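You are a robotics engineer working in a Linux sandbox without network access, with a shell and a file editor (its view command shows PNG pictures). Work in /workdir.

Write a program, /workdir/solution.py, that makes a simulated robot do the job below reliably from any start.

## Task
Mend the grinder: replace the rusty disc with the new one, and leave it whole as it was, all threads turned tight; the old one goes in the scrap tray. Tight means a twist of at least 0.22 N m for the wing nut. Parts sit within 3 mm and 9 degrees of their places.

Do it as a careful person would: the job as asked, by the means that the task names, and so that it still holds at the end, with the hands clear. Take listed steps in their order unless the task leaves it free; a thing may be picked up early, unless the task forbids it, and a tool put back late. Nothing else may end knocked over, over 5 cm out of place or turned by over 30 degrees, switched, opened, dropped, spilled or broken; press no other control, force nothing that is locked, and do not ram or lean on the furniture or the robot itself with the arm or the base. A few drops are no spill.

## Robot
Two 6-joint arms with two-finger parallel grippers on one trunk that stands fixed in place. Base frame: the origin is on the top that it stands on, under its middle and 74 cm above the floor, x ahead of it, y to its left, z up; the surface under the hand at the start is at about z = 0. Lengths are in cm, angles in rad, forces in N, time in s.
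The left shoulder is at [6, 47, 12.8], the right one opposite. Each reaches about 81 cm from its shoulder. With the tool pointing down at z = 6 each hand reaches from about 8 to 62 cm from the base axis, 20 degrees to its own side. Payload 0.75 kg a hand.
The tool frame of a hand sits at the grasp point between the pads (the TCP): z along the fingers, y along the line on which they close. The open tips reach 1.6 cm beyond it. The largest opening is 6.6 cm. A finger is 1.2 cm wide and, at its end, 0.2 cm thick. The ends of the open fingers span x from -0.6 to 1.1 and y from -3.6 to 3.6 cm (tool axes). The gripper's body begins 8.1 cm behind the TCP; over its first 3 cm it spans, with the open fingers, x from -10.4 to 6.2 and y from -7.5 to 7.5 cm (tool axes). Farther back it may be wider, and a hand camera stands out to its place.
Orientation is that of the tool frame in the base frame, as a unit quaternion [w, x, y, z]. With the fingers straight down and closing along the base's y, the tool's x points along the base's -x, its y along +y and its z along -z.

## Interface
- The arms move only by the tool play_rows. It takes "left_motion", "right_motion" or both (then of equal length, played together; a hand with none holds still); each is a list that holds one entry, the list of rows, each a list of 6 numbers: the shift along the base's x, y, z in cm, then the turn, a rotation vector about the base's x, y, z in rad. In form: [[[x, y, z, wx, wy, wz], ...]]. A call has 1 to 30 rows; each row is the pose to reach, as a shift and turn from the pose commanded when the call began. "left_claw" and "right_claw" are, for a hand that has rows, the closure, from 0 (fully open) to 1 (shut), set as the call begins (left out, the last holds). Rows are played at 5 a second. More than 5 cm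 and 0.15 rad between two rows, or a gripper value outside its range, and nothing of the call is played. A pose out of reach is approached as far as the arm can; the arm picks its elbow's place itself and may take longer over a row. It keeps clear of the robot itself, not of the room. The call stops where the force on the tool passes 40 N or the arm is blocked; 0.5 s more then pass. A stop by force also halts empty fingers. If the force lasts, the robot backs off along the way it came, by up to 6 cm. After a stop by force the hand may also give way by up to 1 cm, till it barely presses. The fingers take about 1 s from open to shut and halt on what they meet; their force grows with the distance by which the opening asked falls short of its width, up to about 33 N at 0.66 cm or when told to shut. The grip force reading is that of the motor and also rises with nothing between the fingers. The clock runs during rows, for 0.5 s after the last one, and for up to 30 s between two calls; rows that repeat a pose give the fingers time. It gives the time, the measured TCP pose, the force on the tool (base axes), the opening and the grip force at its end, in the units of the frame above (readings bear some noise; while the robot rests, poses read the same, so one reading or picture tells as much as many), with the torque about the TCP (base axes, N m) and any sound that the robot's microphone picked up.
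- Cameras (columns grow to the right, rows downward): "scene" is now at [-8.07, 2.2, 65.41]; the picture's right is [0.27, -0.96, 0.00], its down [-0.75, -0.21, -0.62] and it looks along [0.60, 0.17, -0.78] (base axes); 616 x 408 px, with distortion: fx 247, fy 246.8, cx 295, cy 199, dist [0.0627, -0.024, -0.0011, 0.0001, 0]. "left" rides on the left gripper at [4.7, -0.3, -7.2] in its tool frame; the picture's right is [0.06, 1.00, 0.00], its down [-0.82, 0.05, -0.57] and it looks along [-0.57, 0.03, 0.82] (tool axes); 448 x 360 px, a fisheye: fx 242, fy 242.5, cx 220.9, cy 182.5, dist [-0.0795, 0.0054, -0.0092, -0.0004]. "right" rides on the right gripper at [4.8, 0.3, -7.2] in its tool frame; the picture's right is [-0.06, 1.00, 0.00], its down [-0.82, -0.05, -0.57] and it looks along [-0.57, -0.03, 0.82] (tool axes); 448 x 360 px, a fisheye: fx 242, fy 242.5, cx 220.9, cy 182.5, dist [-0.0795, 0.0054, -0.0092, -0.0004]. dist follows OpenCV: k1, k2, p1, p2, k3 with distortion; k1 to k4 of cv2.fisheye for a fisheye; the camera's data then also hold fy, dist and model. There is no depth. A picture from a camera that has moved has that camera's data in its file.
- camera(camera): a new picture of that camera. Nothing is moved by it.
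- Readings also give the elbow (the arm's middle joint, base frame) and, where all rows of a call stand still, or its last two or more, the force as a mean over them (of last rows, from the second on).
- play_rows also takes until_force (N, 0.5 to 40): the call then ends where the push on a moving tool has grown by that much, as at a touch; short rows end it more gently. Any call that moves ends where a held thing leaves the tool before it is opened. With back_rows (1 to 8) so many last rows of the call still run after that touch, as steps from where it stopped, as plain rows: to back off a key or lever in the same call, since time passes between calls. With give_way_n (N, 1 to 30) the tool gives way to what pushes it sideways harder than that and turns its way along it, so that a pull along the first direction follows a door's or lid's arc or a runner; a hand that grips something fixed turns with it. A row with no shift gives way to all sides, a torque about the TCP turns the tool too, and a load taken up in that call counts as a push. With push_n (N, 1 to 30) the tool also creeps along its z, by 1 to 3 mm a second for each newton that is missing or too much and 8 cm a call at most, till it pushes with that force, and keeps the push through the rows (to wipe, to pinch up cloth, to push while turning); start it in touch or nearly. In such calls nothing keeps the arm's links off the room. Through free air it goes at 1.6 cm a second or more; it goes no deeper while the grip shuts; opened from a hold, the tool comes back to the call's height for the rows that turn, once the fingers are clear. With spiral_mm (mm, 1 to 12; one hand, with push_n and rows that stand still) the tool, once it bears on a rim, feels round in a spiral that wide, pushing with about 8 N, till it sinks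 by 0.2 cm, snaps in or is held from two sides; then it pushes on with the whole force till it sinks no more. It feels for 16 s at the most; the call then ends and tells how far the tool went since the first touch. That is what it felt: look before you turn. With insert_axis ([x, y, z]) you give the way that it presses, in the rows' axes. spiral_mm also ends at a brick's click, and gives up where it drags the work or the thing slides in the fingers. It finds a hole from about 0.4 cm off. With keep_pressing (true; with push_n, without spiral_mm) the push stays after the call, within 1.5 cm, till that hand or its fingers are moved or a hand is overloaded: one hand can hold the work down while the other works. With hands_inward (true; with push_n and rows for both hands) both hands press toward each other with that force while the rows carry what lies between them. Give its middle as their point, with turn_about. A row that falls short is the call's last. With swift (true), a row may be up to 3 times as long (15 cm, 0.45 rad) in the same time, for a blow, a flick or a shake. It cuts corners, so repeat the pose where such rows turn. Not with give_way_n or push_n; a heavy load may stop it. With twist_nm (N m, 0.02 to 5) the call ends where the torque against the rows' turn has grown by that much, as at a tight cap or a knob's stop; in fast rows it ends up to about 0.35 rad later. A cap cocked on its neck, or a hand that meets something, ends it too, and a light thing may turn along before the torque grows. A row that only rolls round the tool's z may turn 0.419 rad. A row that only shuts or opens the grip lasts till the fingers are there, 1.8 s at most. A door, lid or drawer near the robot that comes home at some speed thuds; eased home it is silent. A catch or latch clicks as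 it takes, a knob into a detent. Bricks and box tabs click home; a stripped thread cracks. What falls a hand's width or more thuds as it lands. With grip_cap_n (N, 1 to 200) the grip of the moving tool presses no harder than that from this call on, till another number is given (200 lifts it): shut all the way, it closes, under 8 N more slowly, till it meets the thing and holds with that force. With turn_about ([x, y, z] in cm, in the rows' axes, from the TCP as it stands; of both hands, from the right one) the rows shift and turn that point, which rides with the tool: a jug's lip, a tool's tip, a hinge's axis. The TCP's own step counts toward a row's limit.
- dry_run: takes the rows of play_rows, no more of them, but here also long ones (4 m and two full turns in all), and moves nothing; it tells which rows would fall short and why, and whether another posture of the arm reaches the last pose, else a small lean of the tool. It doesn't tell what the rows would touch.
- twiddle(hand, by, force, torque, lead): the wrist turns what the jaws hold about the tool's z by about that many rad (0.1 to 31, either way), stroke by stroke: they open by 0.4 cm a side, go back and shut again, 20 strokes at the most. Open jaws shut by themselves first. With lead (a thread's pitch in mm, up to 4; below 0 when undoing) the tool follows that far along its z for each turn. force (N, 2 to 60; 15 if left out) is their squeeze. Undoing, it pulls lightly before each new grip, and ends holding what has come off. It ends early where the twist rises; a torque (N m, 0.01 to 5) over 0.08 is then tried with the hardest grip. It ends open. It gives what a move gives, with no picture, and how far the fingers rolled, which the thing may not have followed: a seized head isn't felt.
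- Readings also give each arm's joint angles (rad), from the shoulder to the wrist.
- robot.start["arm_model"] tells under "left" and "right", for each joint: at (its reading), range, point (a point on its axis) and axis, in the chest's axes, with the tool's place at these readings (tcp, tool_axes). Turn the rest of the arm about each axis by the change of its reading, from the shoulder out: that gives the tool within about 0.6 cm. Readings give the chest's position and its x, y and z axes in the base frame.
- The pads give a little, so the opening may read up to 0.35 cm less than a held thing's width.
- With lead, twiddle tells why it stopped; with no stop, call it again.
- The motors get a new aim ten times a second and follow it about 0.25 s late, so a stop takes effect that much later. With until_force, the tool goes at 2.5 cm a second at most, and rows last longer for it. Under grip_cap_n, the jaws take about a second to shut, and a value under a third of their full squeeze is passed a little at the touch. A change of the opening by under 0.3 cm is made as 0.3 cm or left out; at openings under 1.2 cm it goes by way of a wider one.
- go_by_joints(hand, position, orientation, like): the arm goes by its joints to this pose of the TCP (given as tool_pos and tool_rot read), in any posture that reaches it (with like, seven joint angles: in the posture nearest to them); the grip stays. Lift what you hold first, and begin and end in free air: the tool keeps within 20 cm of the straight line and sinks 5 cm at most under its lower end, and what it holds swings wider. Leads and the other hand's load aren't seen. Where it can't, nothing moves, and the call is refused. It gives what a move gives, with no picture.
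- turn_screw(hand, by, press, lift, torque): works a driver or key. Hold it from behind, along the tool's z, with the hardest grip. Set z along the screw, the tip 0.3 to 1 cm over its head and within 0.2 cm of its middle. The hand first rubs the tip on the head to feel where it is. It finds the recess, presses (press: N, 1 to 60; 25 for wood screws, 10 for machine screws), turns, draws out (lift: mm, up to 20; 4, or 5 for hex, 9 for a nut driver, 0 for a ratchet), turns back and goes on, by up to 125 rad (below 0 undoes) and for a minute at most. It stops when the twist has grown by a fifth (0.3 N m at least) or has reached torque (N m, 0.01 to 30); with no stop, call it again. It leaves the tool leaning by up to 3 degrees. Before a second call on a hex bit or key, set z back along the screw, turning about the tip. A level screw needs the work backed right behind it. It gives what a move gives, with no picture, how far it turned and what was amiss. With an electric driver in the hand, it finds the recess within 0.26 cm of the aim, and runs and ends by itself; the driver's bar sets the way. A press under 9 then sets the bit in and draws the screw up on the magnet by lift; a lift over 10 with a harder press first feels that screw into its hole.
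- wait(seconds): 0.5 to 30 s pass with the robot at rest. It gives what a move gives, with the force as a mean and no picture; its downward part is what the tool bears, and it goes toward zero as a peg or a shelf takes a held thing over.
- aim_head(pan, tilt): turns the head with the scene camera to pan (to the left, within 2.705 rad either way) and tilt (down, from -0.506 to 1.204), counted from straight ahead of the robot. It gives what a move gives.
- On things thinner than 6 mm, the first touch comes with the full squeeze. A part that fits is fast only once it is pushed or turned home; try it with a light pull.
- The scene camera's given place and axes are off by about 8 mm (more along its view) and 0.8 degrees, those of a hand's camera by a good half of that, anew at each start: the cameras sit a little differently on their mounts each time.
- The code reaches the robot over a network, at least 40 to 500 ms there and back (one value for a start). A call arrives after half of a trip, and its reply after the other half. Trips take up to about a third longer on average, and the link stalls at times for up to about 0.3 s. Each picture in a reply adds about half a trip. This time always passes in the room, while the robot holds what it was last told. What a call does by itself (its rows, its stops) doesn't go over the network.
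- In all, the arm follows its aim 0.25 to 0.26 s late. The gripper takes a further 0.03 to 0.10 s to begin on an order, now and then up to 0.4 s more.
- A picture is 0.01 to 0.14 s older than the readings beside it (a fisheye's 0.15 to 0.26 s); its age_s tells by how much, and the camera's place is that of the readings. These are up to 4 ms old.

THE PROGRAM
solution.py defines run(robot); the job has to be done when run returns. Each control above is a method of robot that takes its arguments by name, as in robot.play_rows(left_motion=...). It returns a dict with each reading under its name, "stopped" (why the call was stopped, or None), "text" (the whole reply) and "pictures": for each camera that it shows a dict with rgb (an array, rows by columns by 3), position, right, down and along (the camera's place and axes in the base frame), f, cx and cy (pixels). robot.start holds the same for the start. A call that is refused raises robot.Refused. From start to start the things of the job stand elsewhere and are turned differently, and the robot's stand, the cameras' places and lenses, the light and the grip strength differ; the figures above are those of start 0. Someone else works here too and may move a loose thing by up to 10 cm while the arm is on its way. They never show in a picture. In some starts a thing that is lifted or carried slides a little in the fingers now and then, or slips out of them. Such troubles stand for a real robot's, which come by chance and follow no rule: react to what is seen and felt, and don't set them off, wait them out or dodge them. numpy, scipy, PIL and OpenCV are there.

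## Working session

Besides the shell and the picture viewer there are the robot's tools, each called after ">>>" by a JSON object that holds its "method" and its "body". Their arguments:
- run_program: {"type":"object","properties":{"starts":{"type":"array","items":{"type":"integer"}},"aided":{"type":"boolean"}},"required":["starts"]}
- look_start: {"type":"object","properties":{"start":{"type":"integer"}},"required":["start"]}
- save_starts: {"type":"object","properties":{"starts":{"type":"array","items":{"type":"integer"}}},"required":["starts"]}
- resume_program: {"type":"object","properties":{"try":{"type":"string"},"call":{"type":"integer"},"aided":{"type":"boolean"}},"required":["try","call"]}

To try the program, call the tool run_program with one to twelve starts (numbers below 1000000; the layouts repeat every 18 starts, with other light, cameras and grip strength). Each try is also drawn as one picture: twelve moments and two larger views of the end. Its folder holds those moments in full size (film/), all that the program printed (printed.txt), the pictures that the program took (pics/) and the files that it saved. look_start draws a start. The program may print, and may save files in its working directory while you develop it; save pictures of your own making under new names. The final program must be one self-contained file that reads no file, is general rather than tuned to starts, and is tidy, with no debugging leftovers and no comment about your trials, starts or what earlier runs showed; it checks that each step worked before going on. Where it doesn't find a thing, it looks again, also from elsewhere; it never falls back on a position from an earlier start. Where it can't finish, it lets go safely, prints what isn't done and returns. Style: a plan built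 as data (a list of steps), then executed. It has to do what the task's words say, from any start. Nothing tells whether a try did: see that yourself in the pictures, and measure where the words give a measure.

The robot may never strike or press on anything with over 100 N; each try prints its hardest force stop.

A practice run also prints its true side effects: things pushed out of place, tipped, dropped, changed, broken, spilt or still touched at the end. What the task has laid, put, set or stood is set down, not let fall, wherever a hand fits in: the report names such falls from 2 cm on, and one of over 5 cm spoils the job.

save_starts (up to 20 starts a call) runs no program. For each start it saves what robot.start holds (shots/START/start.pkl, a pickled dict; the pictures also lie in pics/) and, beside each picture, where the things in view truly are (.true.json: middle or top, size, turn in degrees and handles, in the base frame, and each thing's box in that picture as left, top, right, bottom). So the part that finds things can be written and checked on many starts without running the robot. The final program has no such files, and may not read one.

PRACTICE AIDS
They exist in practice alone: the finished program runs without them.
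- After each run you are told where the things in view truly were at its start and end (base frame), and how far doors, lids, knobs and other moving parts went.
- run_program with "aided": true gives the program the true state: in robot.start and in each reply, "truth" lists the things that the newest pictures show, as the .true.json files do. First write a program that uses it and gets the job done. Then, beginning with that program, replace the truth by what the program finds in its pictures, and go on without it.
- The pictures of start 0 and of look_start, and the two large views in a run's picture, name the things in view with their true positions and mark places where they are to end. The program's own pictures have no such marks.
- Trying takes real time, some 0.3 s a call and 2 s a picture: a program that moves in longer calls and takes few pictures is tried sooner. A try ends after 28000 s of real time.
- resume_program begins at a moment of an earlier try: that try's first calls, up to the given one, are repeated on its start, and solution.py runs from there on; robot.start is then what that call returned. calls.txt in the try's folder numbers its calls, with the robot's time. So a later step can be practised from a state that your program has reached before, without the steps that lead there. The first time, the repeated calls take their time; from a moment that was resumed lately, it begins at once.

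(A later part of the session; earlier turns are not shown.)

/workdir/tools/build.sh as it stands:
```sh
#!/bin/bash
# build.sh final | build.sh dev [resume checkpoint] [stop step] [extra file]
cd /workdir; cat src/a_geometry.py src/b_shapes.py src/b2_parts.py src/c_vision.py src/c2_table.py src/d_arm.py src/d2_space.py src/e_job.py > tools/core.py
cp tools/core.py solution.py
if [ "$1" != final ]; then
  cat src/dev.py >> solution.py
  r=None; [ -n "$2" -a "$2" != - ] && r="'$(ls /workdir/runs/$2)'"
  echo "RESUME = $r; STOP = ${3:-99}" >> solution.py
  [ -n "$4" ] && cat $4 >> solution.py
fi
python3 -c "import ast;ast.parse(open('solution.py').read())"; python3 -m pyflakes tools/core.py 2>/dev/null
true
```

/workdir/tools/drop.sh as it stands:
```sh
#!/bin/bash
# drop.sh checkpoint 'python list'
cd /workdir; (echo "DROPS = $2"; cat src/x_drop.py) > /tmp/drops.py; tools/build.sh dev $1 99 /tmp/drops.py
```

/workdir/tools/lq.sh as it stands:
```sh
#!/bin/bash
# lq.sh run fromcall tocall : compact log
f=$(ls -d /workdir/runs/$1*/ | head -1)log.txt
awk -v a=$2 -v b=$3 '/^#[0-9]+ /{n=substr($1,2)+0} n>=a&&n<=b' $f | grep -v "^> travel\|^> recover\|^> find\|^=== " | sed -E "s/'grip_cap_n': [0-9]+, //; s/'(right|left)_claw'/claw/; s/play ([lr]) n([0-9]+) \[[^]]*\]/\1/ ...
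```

```bash
cd /workdir && W=170 tools/lq.sh 034 232 340 | grep -v "best(" 
```

```text
#232 l {claw: 0.24} -> [27.99 17.35 7.99] lean 0.1 hd -0 F [-0.09 0.08 -0.77] op 5.05 
#233 l -> [27.96 17.35 4.84] lean 0.8 hd -22 F [0.60 -0.40 -0.20] op 5.05 
#234 camera left
 fit NUT score 0.80 n 261 strain 0.1 [27.80 17.39 -0.01] lean 0.7 hd -112
#235 l -> [27.86 17.26 2.98] lean 0.6 hd -22 F [0.30 -1.40 -1.50] op 5.05 
#236 camera left
 fit NUT score 0.71 n 344 strain 1.2 [27.83 17.41 -0.09] lean 0.6 hd -112
#237 l -> [27.98 17.40 1.95] lean 0.6 hd -22 F [-1.10 1.40 -1.00] op 5.05 
#238 l -> [27.88 17.32 1.94] lean 0.6 hd -22 F [-1.00 1.20 -0.10] op 5.05 
> take left nut 
#239 l {claw: 1.0} -> [27.82 17.26 1.96] lean 0.5 hd -22 F [-0.94 1.01 -0.29] op 1.29 
#240 l {'until_force': 18} -> [27.75 17.30 4.11] lean 0.4 hd -22 F [-0.40 1.00 0.30] op 1.29 
< take None [([27.2, 17.3, 3.2], -21.0, 0), ([12.9, -15.5, 1.0], -21.0, 0)] [([20.0, 1.0, 8.6], -90.0, 0)]
#241 l -> [27.72 17.37 21.85] lean 0.4 hd -21 F [-1.00 0.70 -1.10] op 1.29 
#242 l -> [20.99 4.99 22.21] lean 0.1 hd -0 F [1.00 -2.60 1.40] op 1.29 
#243 l {claw: 0.0} -> [20.99 4.99 22.22] lean 0.1 hd -0 F [0.58 -1.35 0.20] op 6.57 
#244 wait r n1 [0.00 0.00 0.00 0.00 0.00 0.00] {'seconds': 1} -> [20.97 -35.94 26.10] lean 0.2 hd 0 F [-0.06 -0.20 0.21] op 4.37 
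#245 l {claw: 0.24} -> [21.00 4.99 22.24] lean 0.1 hd -0 F [0.28 -1.99 0.50] op 4.98 
DROPPED [([23.0, 11.9, 0.7], -138.0, 90)]
> pick_up left nut
> examine left nut 
#246 l -> [21.07 36.01 26.23] lean 0.1 hd 0 F [1.10 -0.30 1.90] op 4.98 
#247 camera scene
 fit joined score 0.57 n 599 strain 2.1 [23.11 1.24 0.00] lean 0.6 hd -0
> examine left nut 
#248 l -> [26.87 12.43 22.97] lean 28.5 hd -0 F [-0.70 1.20 -0.60] op 4.98 
#249 l -> [26.86 12.24 6.83] lean 28.7 hd -0 F [-0.60 0.80 0.20] op 4.98 
#250 camera left
 fit joined score 0.49 n 282 strain 2.7 [23.08 0.94 0.03] lean 0.7 hd -1
 fit NUT score 0.38 n 233 strain 1.6 [22.68 12.59 -0.24] lean 1.3 hd -113
 fit NUT score 0.09 n 25 strain 2.0 [25.60 -0.75 3.39] lean 0.2 hd 2
 fit NUT score 0.38 n 232 strain 1.5 [22.67 12.59 -0.26] lean 1.2 hd -113
 fit NUT score 0.73 n 228 strain 1.1 [22.54 12.74 0.48] lean 89.8 hd -49
 fit NUT score 0.35 n 99 strain 4.4 [24.02 3.33 3.51] lean 89.7 hd -121
 fit NUT score 0.72 n 228 strain 1.1 [22.54 12.74 0.48] lean 89.8 hd -49
 fit NUT score 0.66 n 215 strain 2.5 [22.62 12.68 1.03] lean 66.7 hd -49
 fit NUT score 0.00 n 0 strain 0.0 [25.15 0.96 4.27] lean 66.3 hd 174
 fit NUT score 0.66 n 215 strain 2.4 [22.62 12.68 1.03] lean 66.7 hd -49
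 fit NUT score 0.40 n 196 strain 1.0 [23.86 11.53 2.28] lean 0.9 hd -131
 fit NUT score 0.00 n 0 strain 0.0 [24.20 -1.34 6.50] lean 0.2 hd -22
 fit NUT score 0.40 n 191 strain 1.1 [23.86 11.53 2.31] lean 0.9 hd 49
#251 l -> [26.72 12.15 22.87] lean 28.6 hd 1 F [-1.70 0.80 -1.60] op 4.98 
#252 l -> [25.88 14.84 22.93] lean 28.4 hd 46 F [0.00 0.90 -0.60] op 4.98 
#253 l -> [25.94 14.80 6.69] lean 28.7 hd 46 F [0.30 -0.90 -0.40] op 4.98 
#254 camera left
 fit NUT score 0.80 n 251 strain 4.0 [22.57 12.70 0.55] lean 90.0 hd -48
> choose_grip left nut 
> push_out left nut 
#255 l {claw: 1.0} -> [25.94 14.87 6.76] lean 28.8 hd 46 F [-0.22 0.43 -0.23] op 0.0 
#256 l -> [25.98 14.86 23.12] lean 28.6 hd 46 F [-2.00 2.20 -2.30] op 0.0 
#257 l -> [20.94 11.96 23.07] lean 28.7 hd 92 F [-1.40 1.30 -1.10] op 0.0 
#258 l -> [20.84 12.07 3.95] lean 28.4 hd 92 F [-0.80 1.70 -2.10] op 0.0 
#259 l -> [20.93 11.85 4.04] lean 29.1 hd 93 F [-0.40 0.10 -0.30] op 0.0 
#260 l {'until_force': 12} -> [20.88 11.85 1.47] lean 28.7 hd 92 F [0.90 -0.60 -1.80] op 0.0 
#261 l {'until_force': 12} -> [23.01 12.87 1.48] lean 28.6 hd 92 F [-1.70 8.90 9.10] op 0.0 stopped in row 9  force on the tool changed by as much as was asked
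!!! fetch_part left nut: the jaws could not get round the left nut where it lay
 truth [('wing nut', [24.5, 12.4, 0.7], -130.0, 90), ('wing nut', [12.9, -15.5, 1.0], -21.0, 0)]
#262 l {claw: 0.77} -> [22.69 12.41 1.58] lean 29.2 hd 92 F [-0.39 0.71 2.49] op 1.48 
#263 l -> [22.34 14.12 5.09] lean 29.4 hd 91 F [0.30 0.40 0.20] op 1.48 
#264 l {claw: 0.24} -> [22.32 14.09 5.11] lean 29.4 hd 91 F [-1.04 0.80 -0.52] op 5.02 
> pick_up left nut
> examine left nut 
#265 l -> [22.15 14.23 23.21] lean 29.8 hd 92 F [-0.10 1.90 -1.10] op 5.02 
#266 l -> [27.74 14.31 22.91] lean 0.4 hd 46 F [0.20 -0.60 -0.80] op 5.02 
#267 l -> [27.76 14.49 8.00] lean 0.2 hd 46 F [1.70 -0.60 -1.60] op 5.02 
#268 camera left
 fit NUT score 0.30 n 241 strain 0.4 [26.22 13.59 -0.18] lean 0.5 hd 128
 fit NUT score 0.35 n 233 strain 0.6 [24.60 13.03 -0.10] lean 0.9 hd 33
 fit NUT score 0.40 n 231 strain 3.1 [26.38 13.97 0.17] lean 88.8 hd -106
 fit NUT score 0.70 n 213 strain 3.3 [24.43 13.24 0.03] lean 89.4 hd -34
 fit NUT score 0.49 n 219 strain 11.2 [24.60 13.40 0.22] lean 66.3 hd -41
 fit NUT score 0.59 n 224 strain 3.3 [24.50 13.15 0.44] lean 66.7 hd -33
 fit NUT score 0.43 n 195 strain 0.8 [25.69 12.14 1.87] lean 0.9 hd -130
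 fit NUT score 0.43 n 194 strain 0.7 [25.69 12.14 1.88] lean 0.9 hd -130
#269 l -> [27.99 15.49 6.91] lean 28.3 hd 46 F [2.40 -0.70 0.00] op 5.02 
#270 camera left
 fit NUT score 0.79 n 237 strain 6.1 [24.36 13.12 0.50] lean 88.2 hd -34
> choose_grip left nut 
> push_out left nut 
#271 l {claw: 1.0} -> [28.03 15.52 6.88] lean 28.4 hd 46 F [-0.10 -0.11 -0.37] op 0.0 
#272 l -> [27.87 15.69 22.89] lean 28.2 hd 46 F [-3.00 1.80 -1.30] op 0.0 
#273 l -> [27.40 12.14 22.91] lean 17.5 hd 46 F [-1.70 2.60 -1.90] op 0.0 
#274 l -> [27.49 12.33 4.22] lean 17.3 hd 46 F [-1.50 3.20 -0.40] op 0.0 
#275 l -> [27.48 12.17 3.93] lean 17.1 hd 46 F [-0.90 0.40 -1.40] op 0.0 
#276 l {'until_force': 12} -> [27.47 12.10 1.52] lean 17.3 hd 46 F [-0.70 -0.30 0.60] op 0.0 
#277 l {'until_force': 12} -> [22.60 15.02 1.58] lean 17.6 hd 46 F [1.40 1.50 3.30] op 0.0 
!!! fetch_part left nut: the jaws could not get round the left nut where it lay
 truth [('wing nut', [21.5, 14.7, 0.7], -122.0, 91), ('wing nut', [12.9, -15.5, 1.0], -21.0, 0)]
#278 l {claw: 0.77} -> [22.66 14.96 1.59] lean 17.6 hd 47 F [1.73 -0.84 1.91] op 1.48 
#279 l -> [23.49 15.92 5.41] lean 17.6 hd 47 F [0.50 1.10 -0.10] op 1.48 
#280 l {claw: 0.24} -> [23.48 15.90 5.43] lean 17.7 hd 47 F [-0.24 -0.11 -0.61] op 5.02 
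> pick_up left nut
> examine left nut 
#281 l -> [23.43 15.77 22.90] lean 18.0 hd 47 F [1.80 -1.70 1.10] op 5.02 
#282 l -> [21.02 15.02 22.95] lean 0.2 hd 91 F [-0.50 0.70 -1.50] op 5.02 
#283 l -> [21.08 15.03 7.81] lean 0.3 hd 92 F [-0.20 0.70 -0.60] op 5.02 {'heard': 'thud'}
#284 camera left
 fit NUT score 0.78 n 255 strain 1.3 [21.00 15.27 -0.12] lean 1.3 hd 96
> choose_grip left nut 
#285 l {claw: 0.21} -> [21.06 15.00 7.86] lean 0.2 hd 92 F [-0.11 -0.56 -0.79] op 5.28 
#286 l -> [21.01 15.71 5.33] lean 0.0 hd 96 F [1.00 -0.60 -0.70] op 5.28 
#287 camera left
 fit NUT score 0.74 n 314 strain 1.0 [20.99 15.26 -0.06] lean 1.9 hd 96
#288 l -> [20.92 15.62 3.64] lean 0.3 hd 96 F [1.20 -0.90 -1.10] op 5.28 
#289 camera left
 fit NUT score 0.72 n 363 strain 1.1 [20.97 15.23 0.01] lean 1.8 hd 96
#290 l -> [20.88 15.57 2.46] lean 0.2 hd 96 F [0.00 -0.40 0.10] op 5.28 
#291 l -> [20.94 15.49 2.44] lean 0.5 hd 96 F [0.20 -2.80 -0.90] op 5.28 
> take left nut 
#292 l {claw: 1.0} -> [20.94 15.49 2.44] lean 0.7 hd 96 F [0.67 -1.33 -0.06] op 3.46 
#293 l {'until_force': 18} -> [21.00 15.38 3.55] lean 0.8 hd 96 F [1.40 -1.70 -1.20] op 3.46 
< take None [([20.7, 15.0, 2.1], 6.0, 0), ([12.9, -15.5, 1.0], -21.0, 0)] [([20.0, 1.0, 8.6], -90.0, 0)]
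> free_spot left nut
#294 camera scene
 fit joined score 0.57 n 595 strain 2.0 [23.12 1.27 -0.00] lean 0.7 hd 0
< free_spot [15.00 25.00 0.00] lean 0.0 hd -0 [([20.7, 15.0, 2.1], 6.0, 0), ([12.9, -15.5, 1.0], -21.0, 0)] [([20.0, 1.0, 8.6], -90.0, 0)]
> set_down left nut 
#295 l -> [21.11 15.29 23.09] lean 0.9 hd 96 F [0.50 -1.10 1.50] op 3.46 
#296 l -> [15.20 25.15 22.96] lean 1.5 hd 0 F [0.70 0.10 0.80] op 3.46 
#297 l -> [15.41 25.05 4.48] lean 1.4 hd -0 F [0.60 2.00 0.30] op 3.46 
#298 camera left
 fit NUT score 0.75 n 376 strain 3.3 [15.18 24.98 2.00] lean 2.8 hd -1
#299 l {'until_force': 5} -> [15.18 25.26 2.45] lean 1.5 hd 0 F [0.20 0.70 -1.30] op 3.46 stopped in row 11  force on the tool changed by as much as was asked
> let_go left nut
#300 l -> [15.18 25.29 2.57] lean 1.4 hd 0 F [1.26 -3.31 -1.46] op 3.46 
#301 l {claw: 0.3} -> [15.19 25.32 2.58] lean 1.4 hd 1 F [1.10 -2.01 -1.03] op 4.64 
#302 l -> [15.21 25.63 6.31] lean 1.8 hd 1 F [-0.70 2.50 -0.30] op 4.64 
#303 camera left
< let_go [([14.5, 25.1, 1.0], -89.0, 0), ([12.9, -15.5, 1.0], -21.0, 0)] [([20.0, 1.0, 8.6], -90.0, 0)]
 fit NUT score 0.77 n 291 strain 0.3 [14.91 25.26 0.05] lean 0.5 hd 0
> pick_up left nut
> examine left nut 
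#304 l -> [14.90 25.05 8.04] lean 0.3 hd 0 F [-1.00 2.30 -1.70] op 4.64 
#305 camera left
 fit NUT score 0.78 n 253 strain 0.3 [14.91 25.27 0.01] lean 0.6 hd -0
> choose_grip left nut 
#306 l {claw: 0.24} -> [14.81 24.96 8.05] lean 0.2 hd 0 F [-0.10 0.80 -0.34] op 5.05 
#307 l -> [14.70 25.05 22.96] lean 0.2 hd 1 F [-1.20 0.50 -1.10] op 5.05 
#308 l -> [14.90 25.34 22.88] lean 0.3 hd 90 F [-1.00 2.30 -3.10] op 5.05 
#309 l -> [14.85 25.34 5.00] lean 0.4 hd 90 F [0.30 -1.30 0.10] op 5.05 
#310 camera left
 fit NUT score 0.77 n 260 strain 1.0 [14.97 25.22 0.04] lean 0.9 hd 0
#311 l -> [15.11 25.30 3.17] lean 0.5 hd 90 F [-0.40 1.30 0.20] op 5.05 
#312 l -> [14.93 25.32 3.15] lean 0.3 hd 90 F [-0.30 0.40 0.80] op 5.05 
#313 camera left
 fit NUT score 0.77 n 341 strain 1.1 [14.91 25.27 0.04] lean 1.2 hd 0
#314 l -> [14.98 25.12 1.99] lean 1.0 hd 90 F [0.40 -1.60 -0.80] op 5.05 
#315 l -> [14.93 25.30 1.95] lean 0.6 hd 90 F [0.50 -1.30 -0.30] op 5.05 
> take left nut 
#316 l {claw: 1.0} -> [14.92 25.27 1.94] lean 0.6 hd 90 F [1.01 -1.94 -0.17] op 1.29 
#317 l {'until_force': 18} -> [14.87 25.30 4.09] lean 0.5 hd 90 F [-0.40 1.80 0.00] op 1.29 
< take None [([14.4, 25.1, 3.2], -90.0, 0), ([12.9, -15.5, 1.0], -21.0, 0)] [([20.0, 1.0, 8.6], -90.0, 0)]
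> free_spot left nut
#318 camera scene
 fit joined score 0.58 n 594 strain 1.8 [23.12 1.25 -0.01] lean 0.7 hd 0
< free_spot [28.00 17.00 0.00] lean 0.0 hd -0 [([14.4, 25.1, 3.2], -90.0, 0), ([12.9, -15.5, 1.0], -21.0, 0)] [([20.0, 1.0, 8.6], -90.0, 0)]
> set_down left nut 
#319 l -> [14.76 25.36 22.95] lean 0.7 hd 90 F [-0.30 1.70 -1.50] op 1.29 
#320 l -> [28.09 16.81 23.05] lean 0.3 hd -0 F [0.60 -1.20 0.60] op 1.29 
#321 l -> [28.04 16.95 3.95] lean 0.4 hd -0 F [0.10 -0.60 0.60] op 1.29 
#322 camera left
 fit NUT score 0.72 n 327 strain 0.6 [28.07 16.95 1.97] lean 0.8 hd -91
#323 l {'until_force': 5} -> [28.02 17.00 1.97] lean 0.4 hd -0 F [0.90 -0.20 0.90] op 1.29 stopped in row 10  force on the tool changed by as much as was asked
> let_go left nut
#324 l -> [27.84 17.20 1.98] lean 0.6 hd -0 F [0.02 -0.07 -2.74] op 1.29 
#325 l {claw: 0.24} -> [27.90 17.17 2.09] lean 0.5 hd -0 F [1.09 -0.95 -2.60] op 4.98 
#326 l -> [27.78 17.26 6.31] lean 0.5 hd 0 F [0.30 0.50 -0.10] op 4.98 
#327 camera left
< let_go [([27.5, 17.2, 1.0], -179.0, 0), ([12.9, -15.5, 1.0], -21.0, 0)] [([20.0, 1.0, 8.6], -90.0, 0)]
 fit NUT score 0.81 n 266 strain 0.8 [27.86 17.20 -0.05] lean 0.9 hd -90
#328 l -> [27.80 17.26 6.31] lean 0.4 hd 0 F [-0.62 0.54 -0.08] op 4.98 
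#329 l -> [27.73 17.30 23.00] lean 0.3 hd 0 F [-0.70 -0.50 -0.30] op 4.98 
#330 l -> [21.13 35.85 25.97] lean 0.1 hd 0 F [0.00 -1.00 0.00] op 4.98 
#331 camera scene
RESULT True [([27.5, 17.2, 1.0], -179.0, 0)]
>>> DROP red yoke (20, 7, 22) 0 0 0
> pick_up red yoke
> examine red yoke 
#332 l -> [14.14 16.97 22.69] lean 0.3 hd -0 F [-0.50 0.00 -0.90] op 4.98 
#333 l -> [14.24 17.07 7.98] lean 0.0 hd 0 F [0.20 0.20 -1.30] op 4.98 
#334 camera left
 fit YOKE score 0.66 n 391 strain 0.4 [13.76 17.45 -0.15] lean 0.6 hd 92
> choose_grip red yoke 
#335 l {claw: 0.4} -> [14.27 17.07 8.00] lean 0.1 hd 0 F [0.17 -0.44 -0.92] op 3.99 
#336 l -> [14.14 17.47 4.80] lean 0.5 hd 2 F [-0.70 0.60 0.10] op 3.99 
#337 camera left
 fit YOKE score 0.62 n 459 strain 1.3 [13.72 17.47 -0.05] lean 0.7 hd 92
#338 l -> [14.05 17.47 2.98] lean 0.6 hd 3 F [1.00 -2.00 -0.20] op 3.99 
#339 camera left
 fit YOKE score 0.61 n 512 strain 3.1 [13.72 17.42 0.01] lean 0.1 hd 93
#340 l -> [14.07 17.50 1.91] lean 0.3 hd 2 F [1.60 -1.80 -0.20] op 3.99 
> take red yoke 
```

```bash
cd /workdir && W=150 tools/lq.sh 034 340 490 | grep -v "best(" | grep -v "^ fit joined\|camera scene" | awk '/DROP right nut/{p=1} /red yoke|!!!/{print; next} p' | cut -c1-140 | head -120
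```

```text
> take red yoke 
!!! setup red yoke the left arm was stopped: stopped in row 5  held thing left the tool
>>> DROP right nut (15, -17, 8) 0 0 1.4
> pick_up right nut
> examine right nut 
#394 r -> [13.13 -15.50 23.17] lean 0.3 hd -0 F [-0.20 0.20 0.30] op 4.37 
#395 r -> [13.21 -15.43 8.02] lean 0.2 hd 0 F [-1.20 -0.10 -1.90] op 4.37 
#396 camera right
 fit NUT score 0.77 n 225 strain 0.2 [13.08 -15.38 -0.07] lean 0.4 hd -111
> choose_grip right nut 
#397 r {claw: 0.24} -> [13.20 -15.42 8.04] lean 0.2 hd 0 F [-0.05 -0.21 -1.16] op 4.98 
#398 r -> [13.26 -15.41 4.74] lean 0.4 hd -22 F [0.00 -1.40 -1.80] op 4.98 
#399 camera right
 fit NUT score 0.69 n 249 strain 0.4 [13.10 -15.39 -0.06] lean 0.4 hd -112
#400 r -> [13.10 -15.46 3.05] lean 0.3 hd -22 F [0.20 -1.00 -0.90] op 4.98 
#401 camera right
 fit NUT score 0.71 n 287 strain 0.3 [13.10 -15.40 -0.04] lean 0.3 hd -112
#402 r -> [13.09 -15.27 1.92] lean 0.2 hd -22 F [-0.50 0.80 -1.10] op 4.98 
#403 r -> [13.15 -15.41 1.90] lean 0.1 hd -22 F [0.40 -0.10 -1.60] op 4.98 
> take right nut 
#404 r {claw: 1.0} -> [13.27 -15.41 1.89] lean 0.4 hd -22 F [0.13 0.22 -0.71] op 1.29 
#405 r {'until_force': 18} -> [13.17 -15.19 4.02] lean 0.5 hd -22 F [0.80 1.00 0.10] op 1.29 
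< take None [([27.5, 17.2, 1.0], -179.0, 0), ([12.8, -15.3, 3.1], -21.0, 0)] [([20.0, 1.0, 8.6], -90.0, 0)]
#406 r -> [13.27 -15.02 22.94] lean 0.7 hd -22 F [1.50 -0.30 -1.60] op 1.29 
#407 r -> [13.62 -15.45 22.93] lean 19.3 hd -6 F [0.90 3.80 1.40] op 1.29 
#408 r -> [14.91 -17.11 23.21] lean 80.5 hd 1 F [-1.60 0.50 0.30] op 1.29 
#409 r -> [15.11 -16.87 8.15] lean 80.5 hd -0 F [0.20 0.40 2.00] op 1.29 
#410 r {claw: 0.0} -> [15.11 -16.87 8.12] lean 80.4 hd -0 F [-0.10 -0.10 2.75] op 6.54 
#411 wait r n1 [0.00 0.00 0.00 0.00 0.00 0.00] {'seconds': 1} -> [15.11 -16.87 8.12] lean 80.4 hd -0 F [-0.19 -0.37 2.75] op 6.54 
#412 r -> [15.24 -20.68 8.90] lean 80.7 hd 1 F [1.40 0.20 3.40] op 6.54 
#413 r {claw: 0.24} -> [15.21 -20.68 8.85] lean 80.5 hd 1 F [1.63 0.33 -1.40] op 4.94 
DROPPED [([16.2, -17.3, 0.6], -169.0, 114)]
> pick_up right nut
> examine right nut 
#414 r -> [15.11 -20.62 23.17] lean 80.7 hd 4 F [-1.20 0.30 -0.20] op 4.94 
#415 r -> [15.10 -20.55 22.94] lean 79.3 hd 1 F [-2.80 -0.40 -2.40] op 4.94 
#416 r -> [15.02 -15.09 22.79] lean 0.3 hd -0 F [-0.20 -2.00 -2.30] op 4.94 
#417 r -> [14.83 -14.84 7.94] lean 0.2 hd -0 F [0.00 3.80 0.60] op 4.94 
#418 camera right
 fit NUT score 0.34 n 206 strain 0.7 [16.46 -16.87 -0.22] lean 0.3 hd -73
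 fit NUT score 0.33 n 206 strain 0.1 [17.29 -17.16 -0.07] lean 0.4 hd -123
 fit NUT score 0.43 n 199 strain 1.5 [16.28 -16.14 0.34] lean 89.4 hd -80
 fit NUT score 0.44 n 198 strain 0.3 [16.26 -16.11 0.66] lean 89.4 hd -83
 fit NUT score 0.68 n 204 strain 0.4 [16.17 -16.26 1.07] lean 66.1 hd -80
 fit NUT score 0.68 n 201 strain 0.4 [16.18 -16.26 1.06] lean 66.1 hd -80
 fit NUT score 0.40 n 161 strain 3.7 [17.07 -17.10 1.27] lean 0.4 hd -114
 fit NUT score 0.41 n 160 strain 4.3 [17.11 -17.11 1.20] lean 0.3 hd 66
#419 r -> [14.96 -14.86 23.03] lean 0.4 hd -0 F [-0.80 -1.70 -1.50] op 4.94 
#420 r -> [16.50 -17.10 23.05] lean 0.3 hd 46 F [-0.70 1.10 -0.30] op 4.94 
#421 r -> [16.21 -17.05 7.96] lean 0.1 hd 46 F [0.10 1.00 -0.60] op 4.94 
#422 camera right
 fit NUT score 0.61 n 213 strain 1.3 [16.24 -16.31 1.05] lean 66.8 hd -80
> choose_grip right nut 
#423 r {claw: 0.21} -> [16.22 -17.06 7.96] lean 0.2 hd 46 F [0.25 0.67 -0.07] op 5.24 
#424 r -> [16.19 -17.48 7.17] lean 13.2 hd 61 F [0.10 -0.10 1.70] op 5.24 
#425 r -> [16.52 -18.07 4.91] lean 45.9 hd 100 F [0.60 -0.20 0.00] op 5.24 
#426 camera right
 fit NUT score 0.72 n 341 strain 2.3 [16.46 -16.22 1.14] lean 64.9 hd -80
#427 r -> [16.60 -18.06 3.06] lean 46.1 hd 100 F [0.10 0.30 0.30] op 5.24 
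#428 r -> [16.72 -18.20 3.00] lean 44.5 hd 105 F [-0.70 -0.20 -0.50] op 5.24 
#429 r -> [16.79 -18.26 2.92] lean 43.3 hd 107 F [-0.10 0.40 -0.50] op 5.24 
#430 r -> [16.47 -18.29 2.79] lean 43.3 hd 107 F [-0.60 0.20 0.80] op 5.24 
#431 r -> [16.59 -18.26 2.88] lean 43.9 hd 106 F [-1.70 -0.30 0.50] op 5.24 
#432 r -> [16.59 -18.18 2.91] lean 44.3 hd 105 F [-0.60 -1.30 0.70] op 5.24 
#433 r -> [16.56 -18.19 2.89] lean 45.0 hd 102 F [-0.20 -0.50 -0.60] op 5.24 
#434 camera right
 fit NUT score 0.72 n 368 strain 0.8 [16.24 -16.42 0.99] lean 64.9 hd -80
#435 r -> [16.66 -18.23 1.78] lean 46.0 hd 100 F [-1.40 -7.20 7.40] op 5.24 
#436 r -> [16.65 -18.02 1.86] lean 45.2 hd 103 F [-1.80 -3.40 6.50] op 5.28 
#437 r -> [16.68 -18.11 1.82] lean 45.5 hd 101 F [-0.50 -2.60 5.50] op 5.24 
#438 r -> [16.63 -18.01 1.88] lean 45.3 hd 103 F [-2.10 -7.60 9.50] op 5.28 
#439 r -> [16.62 -18.00 1.89] lean 44.8 hd 103 F [-0.30 -4.80 9.30] op 5.28 
#440 r -> [16.71 -18.16 1.79] lean 46.2 hd 100 F [-1.30 -0.50 5.70] op 5.28 
#441 r -> [16.72 -18.14 1.79] lean 46.4 hd 99 F [1.70 -0.20 4.00] op 5.24 
#442 r -> [16.69 -18.12 1.79] lean 46.1 hd 99 F [1.40 2.40 0.60] op 5.28 
> take right nut 
#443 r {claw: 1.0} -> [16.59 -18.07 1.81] lean 46.2 hd 99 F [1.23 0.96 1.41] op 3.46 
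#444 r {'until_force': 18} -> [16.21 -18.22 2.64] lean 45.5 hd 99 F [-2.10 -0.80 -0.80] op 3.46 
< take None [([27.5, 17.2, 1.0], -179.0, 0), ([15.9, -17.4, 1.4], -168.0, 113)] [([20.0, 1.0, 8.6], -90.0, 0)]
> free_spot right nut
< free_spot [10.00 -14.00 0.00] lean 0.0 hd -0 [([27.5, 17.2, 1.0], -179.0, 0), ([15.9, -17.4, 1.4], -168.0, 113)] [([20.0, 1.0, 8.6], -90.0
> set_down right nut 
#446 r -> [16.09 -18.45 23.00] lean 45.2 hd 100 F [0.10 -1.30 -0.20] op 3.46 
#447 r -> [13.64 -16.99 22.66] lean 39.2 hd 31 F [-1.50 -1.70 0.20] op 3.46 
#448 r -> [9.70 -14.97 22.40] lean 36.9 hd -92 F [-0.10 0.90 -0.90] op 3.46 
#449 r -> [9.77 -14.88 3.97] lean 37.3 hd -92 F [0.20 1.20 -1.00] op 3.46 
#450 camera right
 fit NUT score 0.73 n 354 strain 1.0 [9.89 -14.26 2.17] lean 29.8 hd 89
#451 r {'until_force': 5} -> [9.86 -14.96 2.06] lean 36.7 hd -91 F [1.40 1.50 1.00] op 3.46 stopped in row 14  force on the tool changed by 
> let_go right nut
#452 r -> [10.03 -14.92 2.16] lean 36.9 hd -91 F [1.05 1.50 -1.15] op 3.46 
#453 r {claw: 0.3} -> [10.06 -14.87 2.22] lean 37.0 hd -90 F [0.97 1.72 -1.01] op 4.64 
#454 r -> [10.28 -16.71 5.60] lean 37.9 hd -90 F [0.60 0.60 0.40] op 4.64 
#455 camera right
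< let_go [([27.5, 17.2, 1.0], -179.0, 0), ([9.8, -14.5, 1.0], 1.0, 0)] [([20.0, 1.0, 8.6], -90.0, 0)]
 fit NUT score 0.72 n 259 strain 2.4 [10.01 -14.63 -0.16] lean 1.6 hd 90
> pick_up right nut
> examine right nut 
#456 r -> [10.45 -16.70 23.08] lean 38.0 hd -90 F [-0.40 -1.40 -0.60] op 4.64 
#457 r -> [9.94 -14.76 22.80] lean 0.2 hd -0 F [-0.30 -0.60 -0.40] op 4.64 
#458 r -> [10.04 -14.61 8.01] lean 0.2 hd 0 F [-0.10 -0.80 -0.20] op 4.64 
#459 camera right
 fit NUT score 0.79 n 198 strain 0.8 [9.92 -14.60 -0.07] lean 1.0 hd -89
> choose_grip right nut 
#460 r {claw: 0.24} -> [10.03 -14.58 8.03] lean 0.3 hd 0 F [-0.06 -0.86 -1.01] op 5.05 
#461 r -> [10.01 -14.60 4.85] lean 0.8 hd 1 F [-0.40 -0.80 -0.90] op 5.05 
#462 camera right
 fit NUT score 0.74 n 246 strain 0.2 [9.93 -14.58 -0.10] lean 0.7 hd -90
#463 r -> [10.06 -14.60 2.94] lean 0.5 hd 0 F [-0.50 -1.50 -0.10] op 5.05 
#464 camera right
 fit NUT score 0.74 n 288 strain 0.2 [9.93 -14.61 -0.07] lean 0.4 hd -90
#465 r -> [9.93 -14.48 1.90] lean 0.5 hd 0 F [0.50 0.40 -1.30] op 5.05 
#466 r -> [9.91 -14.53 1.89] lean 0.6 hd 0 F [-0.50 0.10 -0.10] op 5.05 
#467 r -> [10.02 -14.69 1.82] lean 0.7 hd 0 F [-0.50 -2.00 0.20] op 5.05 
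#468 r -> [10.02 -14.26 2.03] lean 0.5 hd -0 F [0.10 1.70 0.50] op 5.05 
#469 r -> [9.92 -14.68 1.80] lean 0.8 hd 1 F [-0.20 0.50 -0.10] op 5.05 
#470 r -> [10.01 -14.65 1.78] lean 0.5 hd 0 F [1.70 2.50 -1.70] op 5.05 
> take right nut 
#471 r {claw: 1.0} -> [9.96 -14.67 1.79] lean 0.7 hd 0 F [0.28 2.41 -0.93] op 1.29 
#472 r {'until_force': 18} -> [9.97 -14.61 3.98] lean 0.5 hd 0 F [-0.20 0.00 -2.00] op 1.29 
```

```bash
cd /workdir && tools/drop.sh 030_start35/cp_226.pkl '[("red yoke",(20,7,22),0,0,0),("red yoke",(24,22,8),0,1.4,0),("brass collar",(19,-1,22),0,0,0),("right nut",(22.8,-4.7,21),0,0,0)]'
```

```text
(no output)
```

>>> {"method": "resume_program", "body": {"try": "030_start35", "call": 226, "aided": true}}

```text
start 35: the program crashed; ended at 2950 s after 595 calls; force stops 1, the hardest at 40 N; side effects: mill yoke is still touched; picture: runs/035_start35/film.png
truly, at the start (base frame, cm): new disc middle [34.2, -18.8, 1.9], turned -10.0 degrees; brass collar middle [22.8, 1.0, 14.7], turned -90.0 degrees; red yoke middle [22.8, 1.0, 16.8], turned -90.0 degrees; wing nut middle [22.8, 7.2, 17.3], turned -90.0 degrees; wing nut middle [22.8, -5.2, 17.3], turned -90.0 degrees; rusty disc middle [22.8, 1.0, 13.2], turned -90.0 degrees; mill scrap top [29.4, 31.6, 0.4], turned -108.0 degrees; masa grinder middle [20.0, 1.0, 8.6], turned -90.0 degrees; spares board middle [30.5, -20.4, 0.5], turned -59.0 degrees; scrap tray middle [29.4, 31.6, 1.1], turned -108.0 degrees; masa grinder leaflet middle [55.2, 40.7, 13.3], turned -92.0 degrees
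truly, at the end (base frame, cm): new disc middle [34.2, -18.8, 1.9], turned -10.0 degrees; brass collar middle [13.9, -5.6, 1.3], turned -22.0 degrees; red yoke middle [20.3, 35.7, 24.8], turned 0.0 degrees; wing nut middle [28.5, 18.5, 1.0], turned -10.0 degrees; wing nut middle [22.1, -3.5, 13.6], turned -25.0 degrees; rusty disc middle [22.8, 1.0, 13.2], turned -90.0 degrees; mill scrap top [29.3, 32.6, 0.4], turned -113.0 degrees; scrap tray middle [29.3, 32.6, 1.1], turned -113.0 degrees; masa grinder middle [20.0, 1.0, 8.6], turned -90.0 degrees; masa grinder leaflet middle [55.2, 40.7, 13.3], turned -92.0 degrees
lar where it lay
fetch_part brass collar: the jaws could not get round the brass collar where it lay
fetch_part brass collar: the jaws could not get round the brass collar where it lay
fetch_part brass collar: the jaws could not get round the brass collar where it lay
fetch_part brass collar: the jaws could not get round the brass collar where it lay
fetch_part brass collar: the jaws could not get round the brass collar where it lay
fetch_part brass collar: the jaws could not get round the brass collar where it lay
fetch_part brass collar: the jaws could not get round the brass collar where it lay
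fetch_part brass collar: the jaws could not get round the brass collar where it lay
fetch_part brass collar: the jaws could not get round the brass collar where it lay
RESULT 470 brass collar [([13.9, -5.6, 1.3], -22.0, 90)] -> False [([13.9, -5.6, 1.3], -22.0, 90)] 535
fetch_part right nut: the right nut is nowhere to be seen
fetch_part right nut: the right nut is nowhere to be seen
fetch_part right nut: the right nut is nowhere to be seen
fetch_part right nut: something holds the right arm back
fetch_part right nut: something holds the right arm back
fetch_part right nut: something holds the right arm back
fetch_part right nut: something holds the right arm back
fetch_part right nut: something holds the right arm back
fetch_part right nut: something holds the right arm back
fetch_part right nut: something holds the right arm back
Traceback (most recent call last):
  File "solution.py", line 1843, in run
    job.link.call('play_rows', left_motion=[[[0] * 6]]); job.withdraw(); job.scene()
                                                         ~~~~~~~~~~~~^^
  File "solution.py", line 1171, in withdraw
    self.park(side)
    ~~~~~~~~~^^^^^^
  File "solution.py", line 1160, in park
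    self.travel(self.arms[side], hand((21, 36 * self.arms[side].sign, 26), 0))
    ~~~~~~~~~~~^^^^^^^^^^^^^^^^^^^^^^^^^^^^^^^^^^^^^^^^^^^^^^^^^^^^^^^^^^^^^^^
  File "solution.py", line 1789, in g
    r = f(self, *a, **k)
  File "solution.py", line 1156, in travel
    arm.move(goal, within)
    ~~~~~~~~^^^^^^^^^^^^^^
  File "solution.py", line 799, in move
    raise Trouble(f"something holds the {self.side} arm back")
<run_path>.Trouble: something holds the right arm back
```

```bash
cd /workdir && cat runs/035_start35/printed.txt | uniq -c | head -40; grep -n ">>> DROP\|RESULT\|DROPPED" runs/035_start35/log.txt | cut -c1-150
```

```text
      1 RESULT 306 red yoke [([23.1, 14.5, 1.5], 16.0, 0)] -> True [([8.8, 15.9, 1.5], 0.0, 0)] 130
      1 setup red yoke the left arm was stopped: stopped in row 4 (left hand): the force on the tool passed its limit at 40 N (the readings are from after the stop); the commanded pose is now the measured one
     10 fetch_part brass collar: the jaws could not get round the brass collar where it lay
      1 RESULT 470 brass collar [([13.9, -5.6, 1.3], -22.0, 90)] -> False [([13.9, -5.6, 1.3], -22.0, 90)] 535
      3 fetch_part right nut: the right nut is nowhere to be seen
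      7 fetch_part right nut: something holds the right arm back
      1 Traceback (most recent call last):
      1   File "<frozen runpy>", line 203, in _run_module_as_main
      1   File "<frozen runpy>", line 88, in _run_code
      1   File "solution.py", line 1843, in run
      1     job.link.call('play_rows', left_motion=[[[0] * 6]]); job.withdraw(); job.scene()
      1                                                          ~~~~~~~~~~~~^^
      1   File "solution.py", line 1171, in withdraw
      1     self.park(side)
      1     ~~~~~~~~~^^^^^^
      1   File "solution.py", line 1160, in park
      1     self.travel(self.arms[side], hand((21, 36 * self.arms[side].sign, 26), 0))
      1     ~~~~~~~~~~~^^^^^^^^^^^^^^^^^^^^^^^^^^^^^^^^^^^^^^^^^^^^^^^^^^^^^^^^^^^^^^^
      1   File "solution.py", line 1789, in g
      1     r = f(self, *a, **k)
      1   File "solution.py", line 1156, in travel
      1     arm.move(goal, within)
      1     ~~~~~~~~^^^^^^^^^^^^^^
      1   File "solution.py", line 799, in move
      1     raise Trouble(f"something holds the {self.side} arm back")
      1 <run_path>.Trouble: something holds the right arm back
1:>>> DROP red yoke (20, 7, 22) 0 0 0
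42:DROPPED [([23.1, 14.5, 1.5], 16.0, 0)]
164:RESULT True [([8.8, 15.9, 1.5], 0.0, 0)]
166:>>> DROP red yoke (24, 22, 8) 0 1.4 0
202:>>> DROP brass collar (19, -1, 22) 0 0 0
239:DROPPED [([13.9, -5.6, 1.3], -22.0, 90)]
578:RESULT False [([13.9, -5.6, 1.3], -22.0, 90)]
580:>>> DROP right nut (22.8, -4.7, 21) 0 0 0
616:DROPPED [([22.1, -3.5, 13.6], -25.0, 40)]
```

View /workdir/runs/035_start35/film.png

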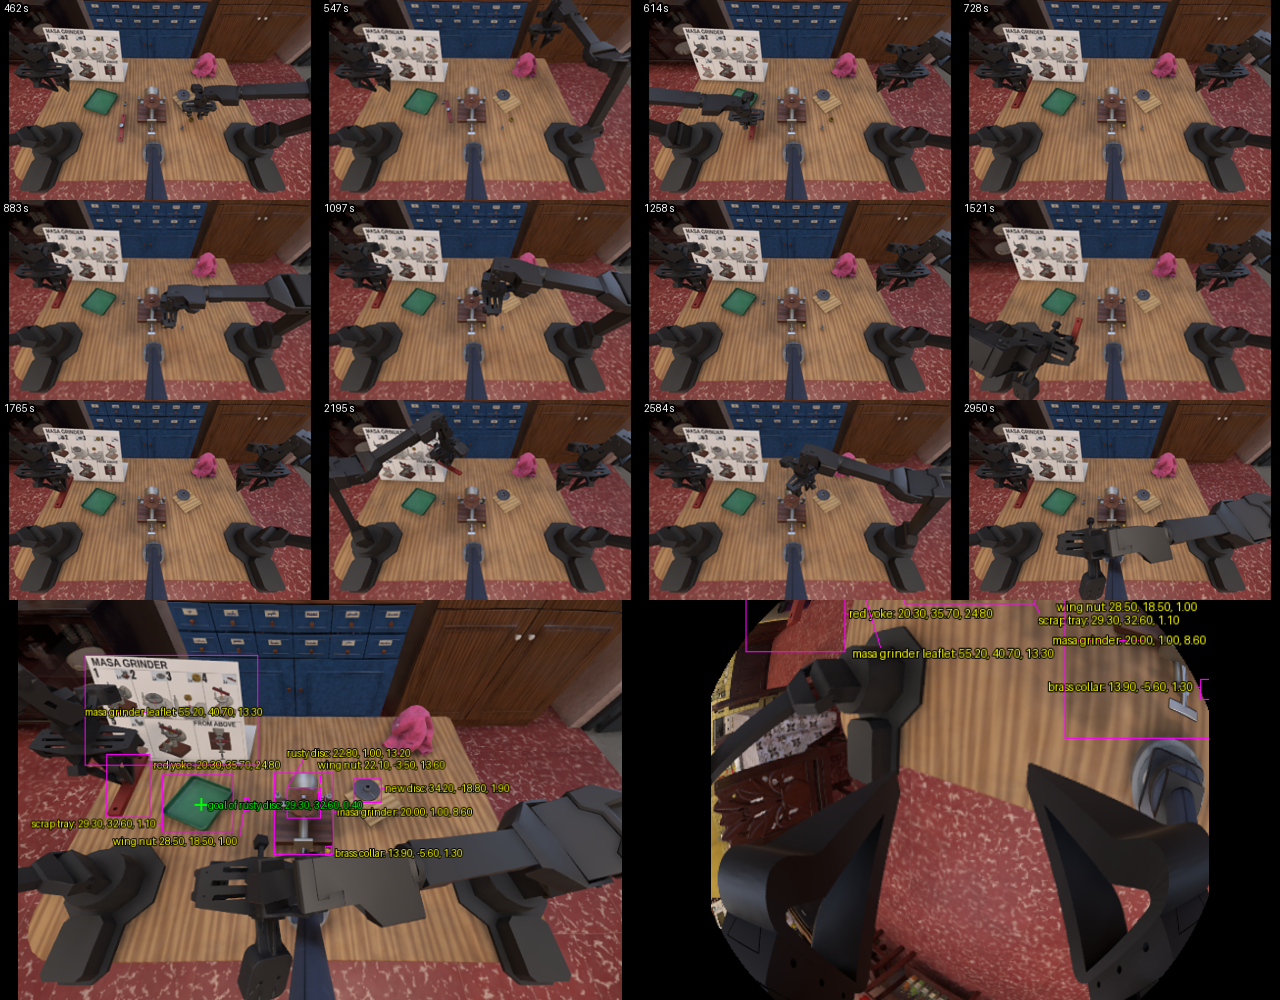

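```bash
cd /workdir && n=$(grep -n "something holds" runs/035_start35/log.txt | head -1 | cut -d: -f1); sed -n "$((n-45)),$((n+25))p" runs/035_start35/log.txt | grep -v "best(\| fit " | cut -c1-260
```

```text
> travel  
#800 t2894 play r n15 [15.98 2.15 0.36 -0.00 -0.03 0.60]  -> [38.05 -12.05 23.03] lean 0.2 hd 126 F [-1.80 -2.30 -1.20] Tz -0.01 op 5.02 gf 0.1  
#801 camera right
> examine right nut  
> travel  
#802 t2896 play r n2 [-0.73 0.35 0.48 0.01 -0.00 -0.08]  -> [37.49 -11.66 23.06] lean 0.1 hd 121 F [0.30 0.40 -1.80] Tz 0.0 op 5.02 gf 0.0  
#803 t2903 play r n30 [-13.46 11.74 -0.74 0.01 0.09 -2.11]  -> [23.78 0.31 23.06] lean 0.4 hd 0 F [-3.40 -7.20 -4.60] Tz 0.0 op 5.02 gf 0.1  
#804 camera right
> examine right nut  
> travel  
#805 t2931 play r n17 [-12.68 8.27 -0.67 0.10 -0.42 1.72]  -> [11.23 8.57 22.81] lean 19.6 hd 99 F [0.20 -0.50 1.60] Tz -0.01 op 5.02 gf 0.1  
#806 t2935 play r n30 [-20.19 12.91 1.94 -0.08 -1.68 2.33]  -> [-1.44 16.94 22.92] lean 40.0 hd -147 F [1.00 -8.60 -1.80] Tz 0.0 op 5.02 gf 0.0  {'right hand out of reach, approached as far as the arm can': "row 17 (row 17: the arm would meet the robot's body;
!!! fetch_part right nut: something holds the right arm back
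    truth [('wing nut', [28.5, 18.5, 1.0], -10.0, 0), ('wing nut', [22.1, -3.5, 13.6], -25.0, 40)]
> recover 
#807 t2936 play r n1 [0.00 0.00 0.00 0.00 0.00 0.00] {'grip_cap_n': 200, 'right_claw': 0.24} -> [-1.45 16.95 22.93] lean 40.0 hd -147 F [2.08 -8.00 -2.27] Tz -0.01 op 5.02 gf 0.1  
> pick_up right nut
> find right nut 
> examine right nut  
> travel  
#808 t2937 play r n3 [1.90 -4.20 2.75 0.02 0.13 -0.23]  -> [0.09 13.44 24.80] lean 39.0 hd -163 F [-1.00 8.20 1.20] Tz 0.0 op 5.02 gf 0.1  
#809 t2938 play r n30 [21.01 -48.42 0.88 -0.32 -0.99 2.80]  -> [0.66 11.96 24.79] lean 38.2 hd -169 F [-1.70 7.20 1.50] Tz 0.06 op 5.02 gf 0.1  {'right hand out of reach, approached as far as the arm can': "row 1 (row 1: the arm would meet the robot's body; sh
!!! fetch_part right nut: something holds the right arm back
    truth [('wing nut', [28.5, 18.5, 1.0], -10.0, 0), ('wing nut', [22.1, -3.5, 13.6], -25.0, 40)]
> recover 
#810 t2939 play r n1 [0.00 0.00 0.00 0.00 0.00 0.00] {'grip_cap_n': 200, 'right_claw': 0.24} -> [0.68 11.93 24.79] lean 38.0 hd -170 F [-1.17 6.30 0.29] Tz 0.08 op 5.02 gf 0.0  
> pick_up right nut
> find right nut 
> examine right nut  
> travel  
#811 t2940 play r n30 [20.80 -47.63 1.73 -0.33 -0.97 2.88]  -> [0.69 11.92 24.81] lean 38.0 hd -170 F [-1.00 5.50 0.10] Tz 0.03 op 5.02 gf 0.1  {'right hand out of reach, approached as far as the arm can': "row 1 (row 1: the arm would meet the robot's body; sh
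!!! fetch_part right nut: something holds the right arm back
    truth [('wing nut', [28.5, 18.5, 1.0], -10.0, 0), ('wing nut', [22.1, -3.5, 13.6], -25.0, 40)]
> recover 
#812 t2941 play r n1 [0.00 0.00 0.00 0.00 0.00 0.00] {'grip_cap_n': 200, 'right_claw': 0.24} -> [0.70 11.91 24.83] lean 38.0 hd -170 F [-1.15 5.66 0.80] Tz 0.02 op 5.02 gf 0.2  
> pick_up right nut
> find right nut 
> examine right nut  
```

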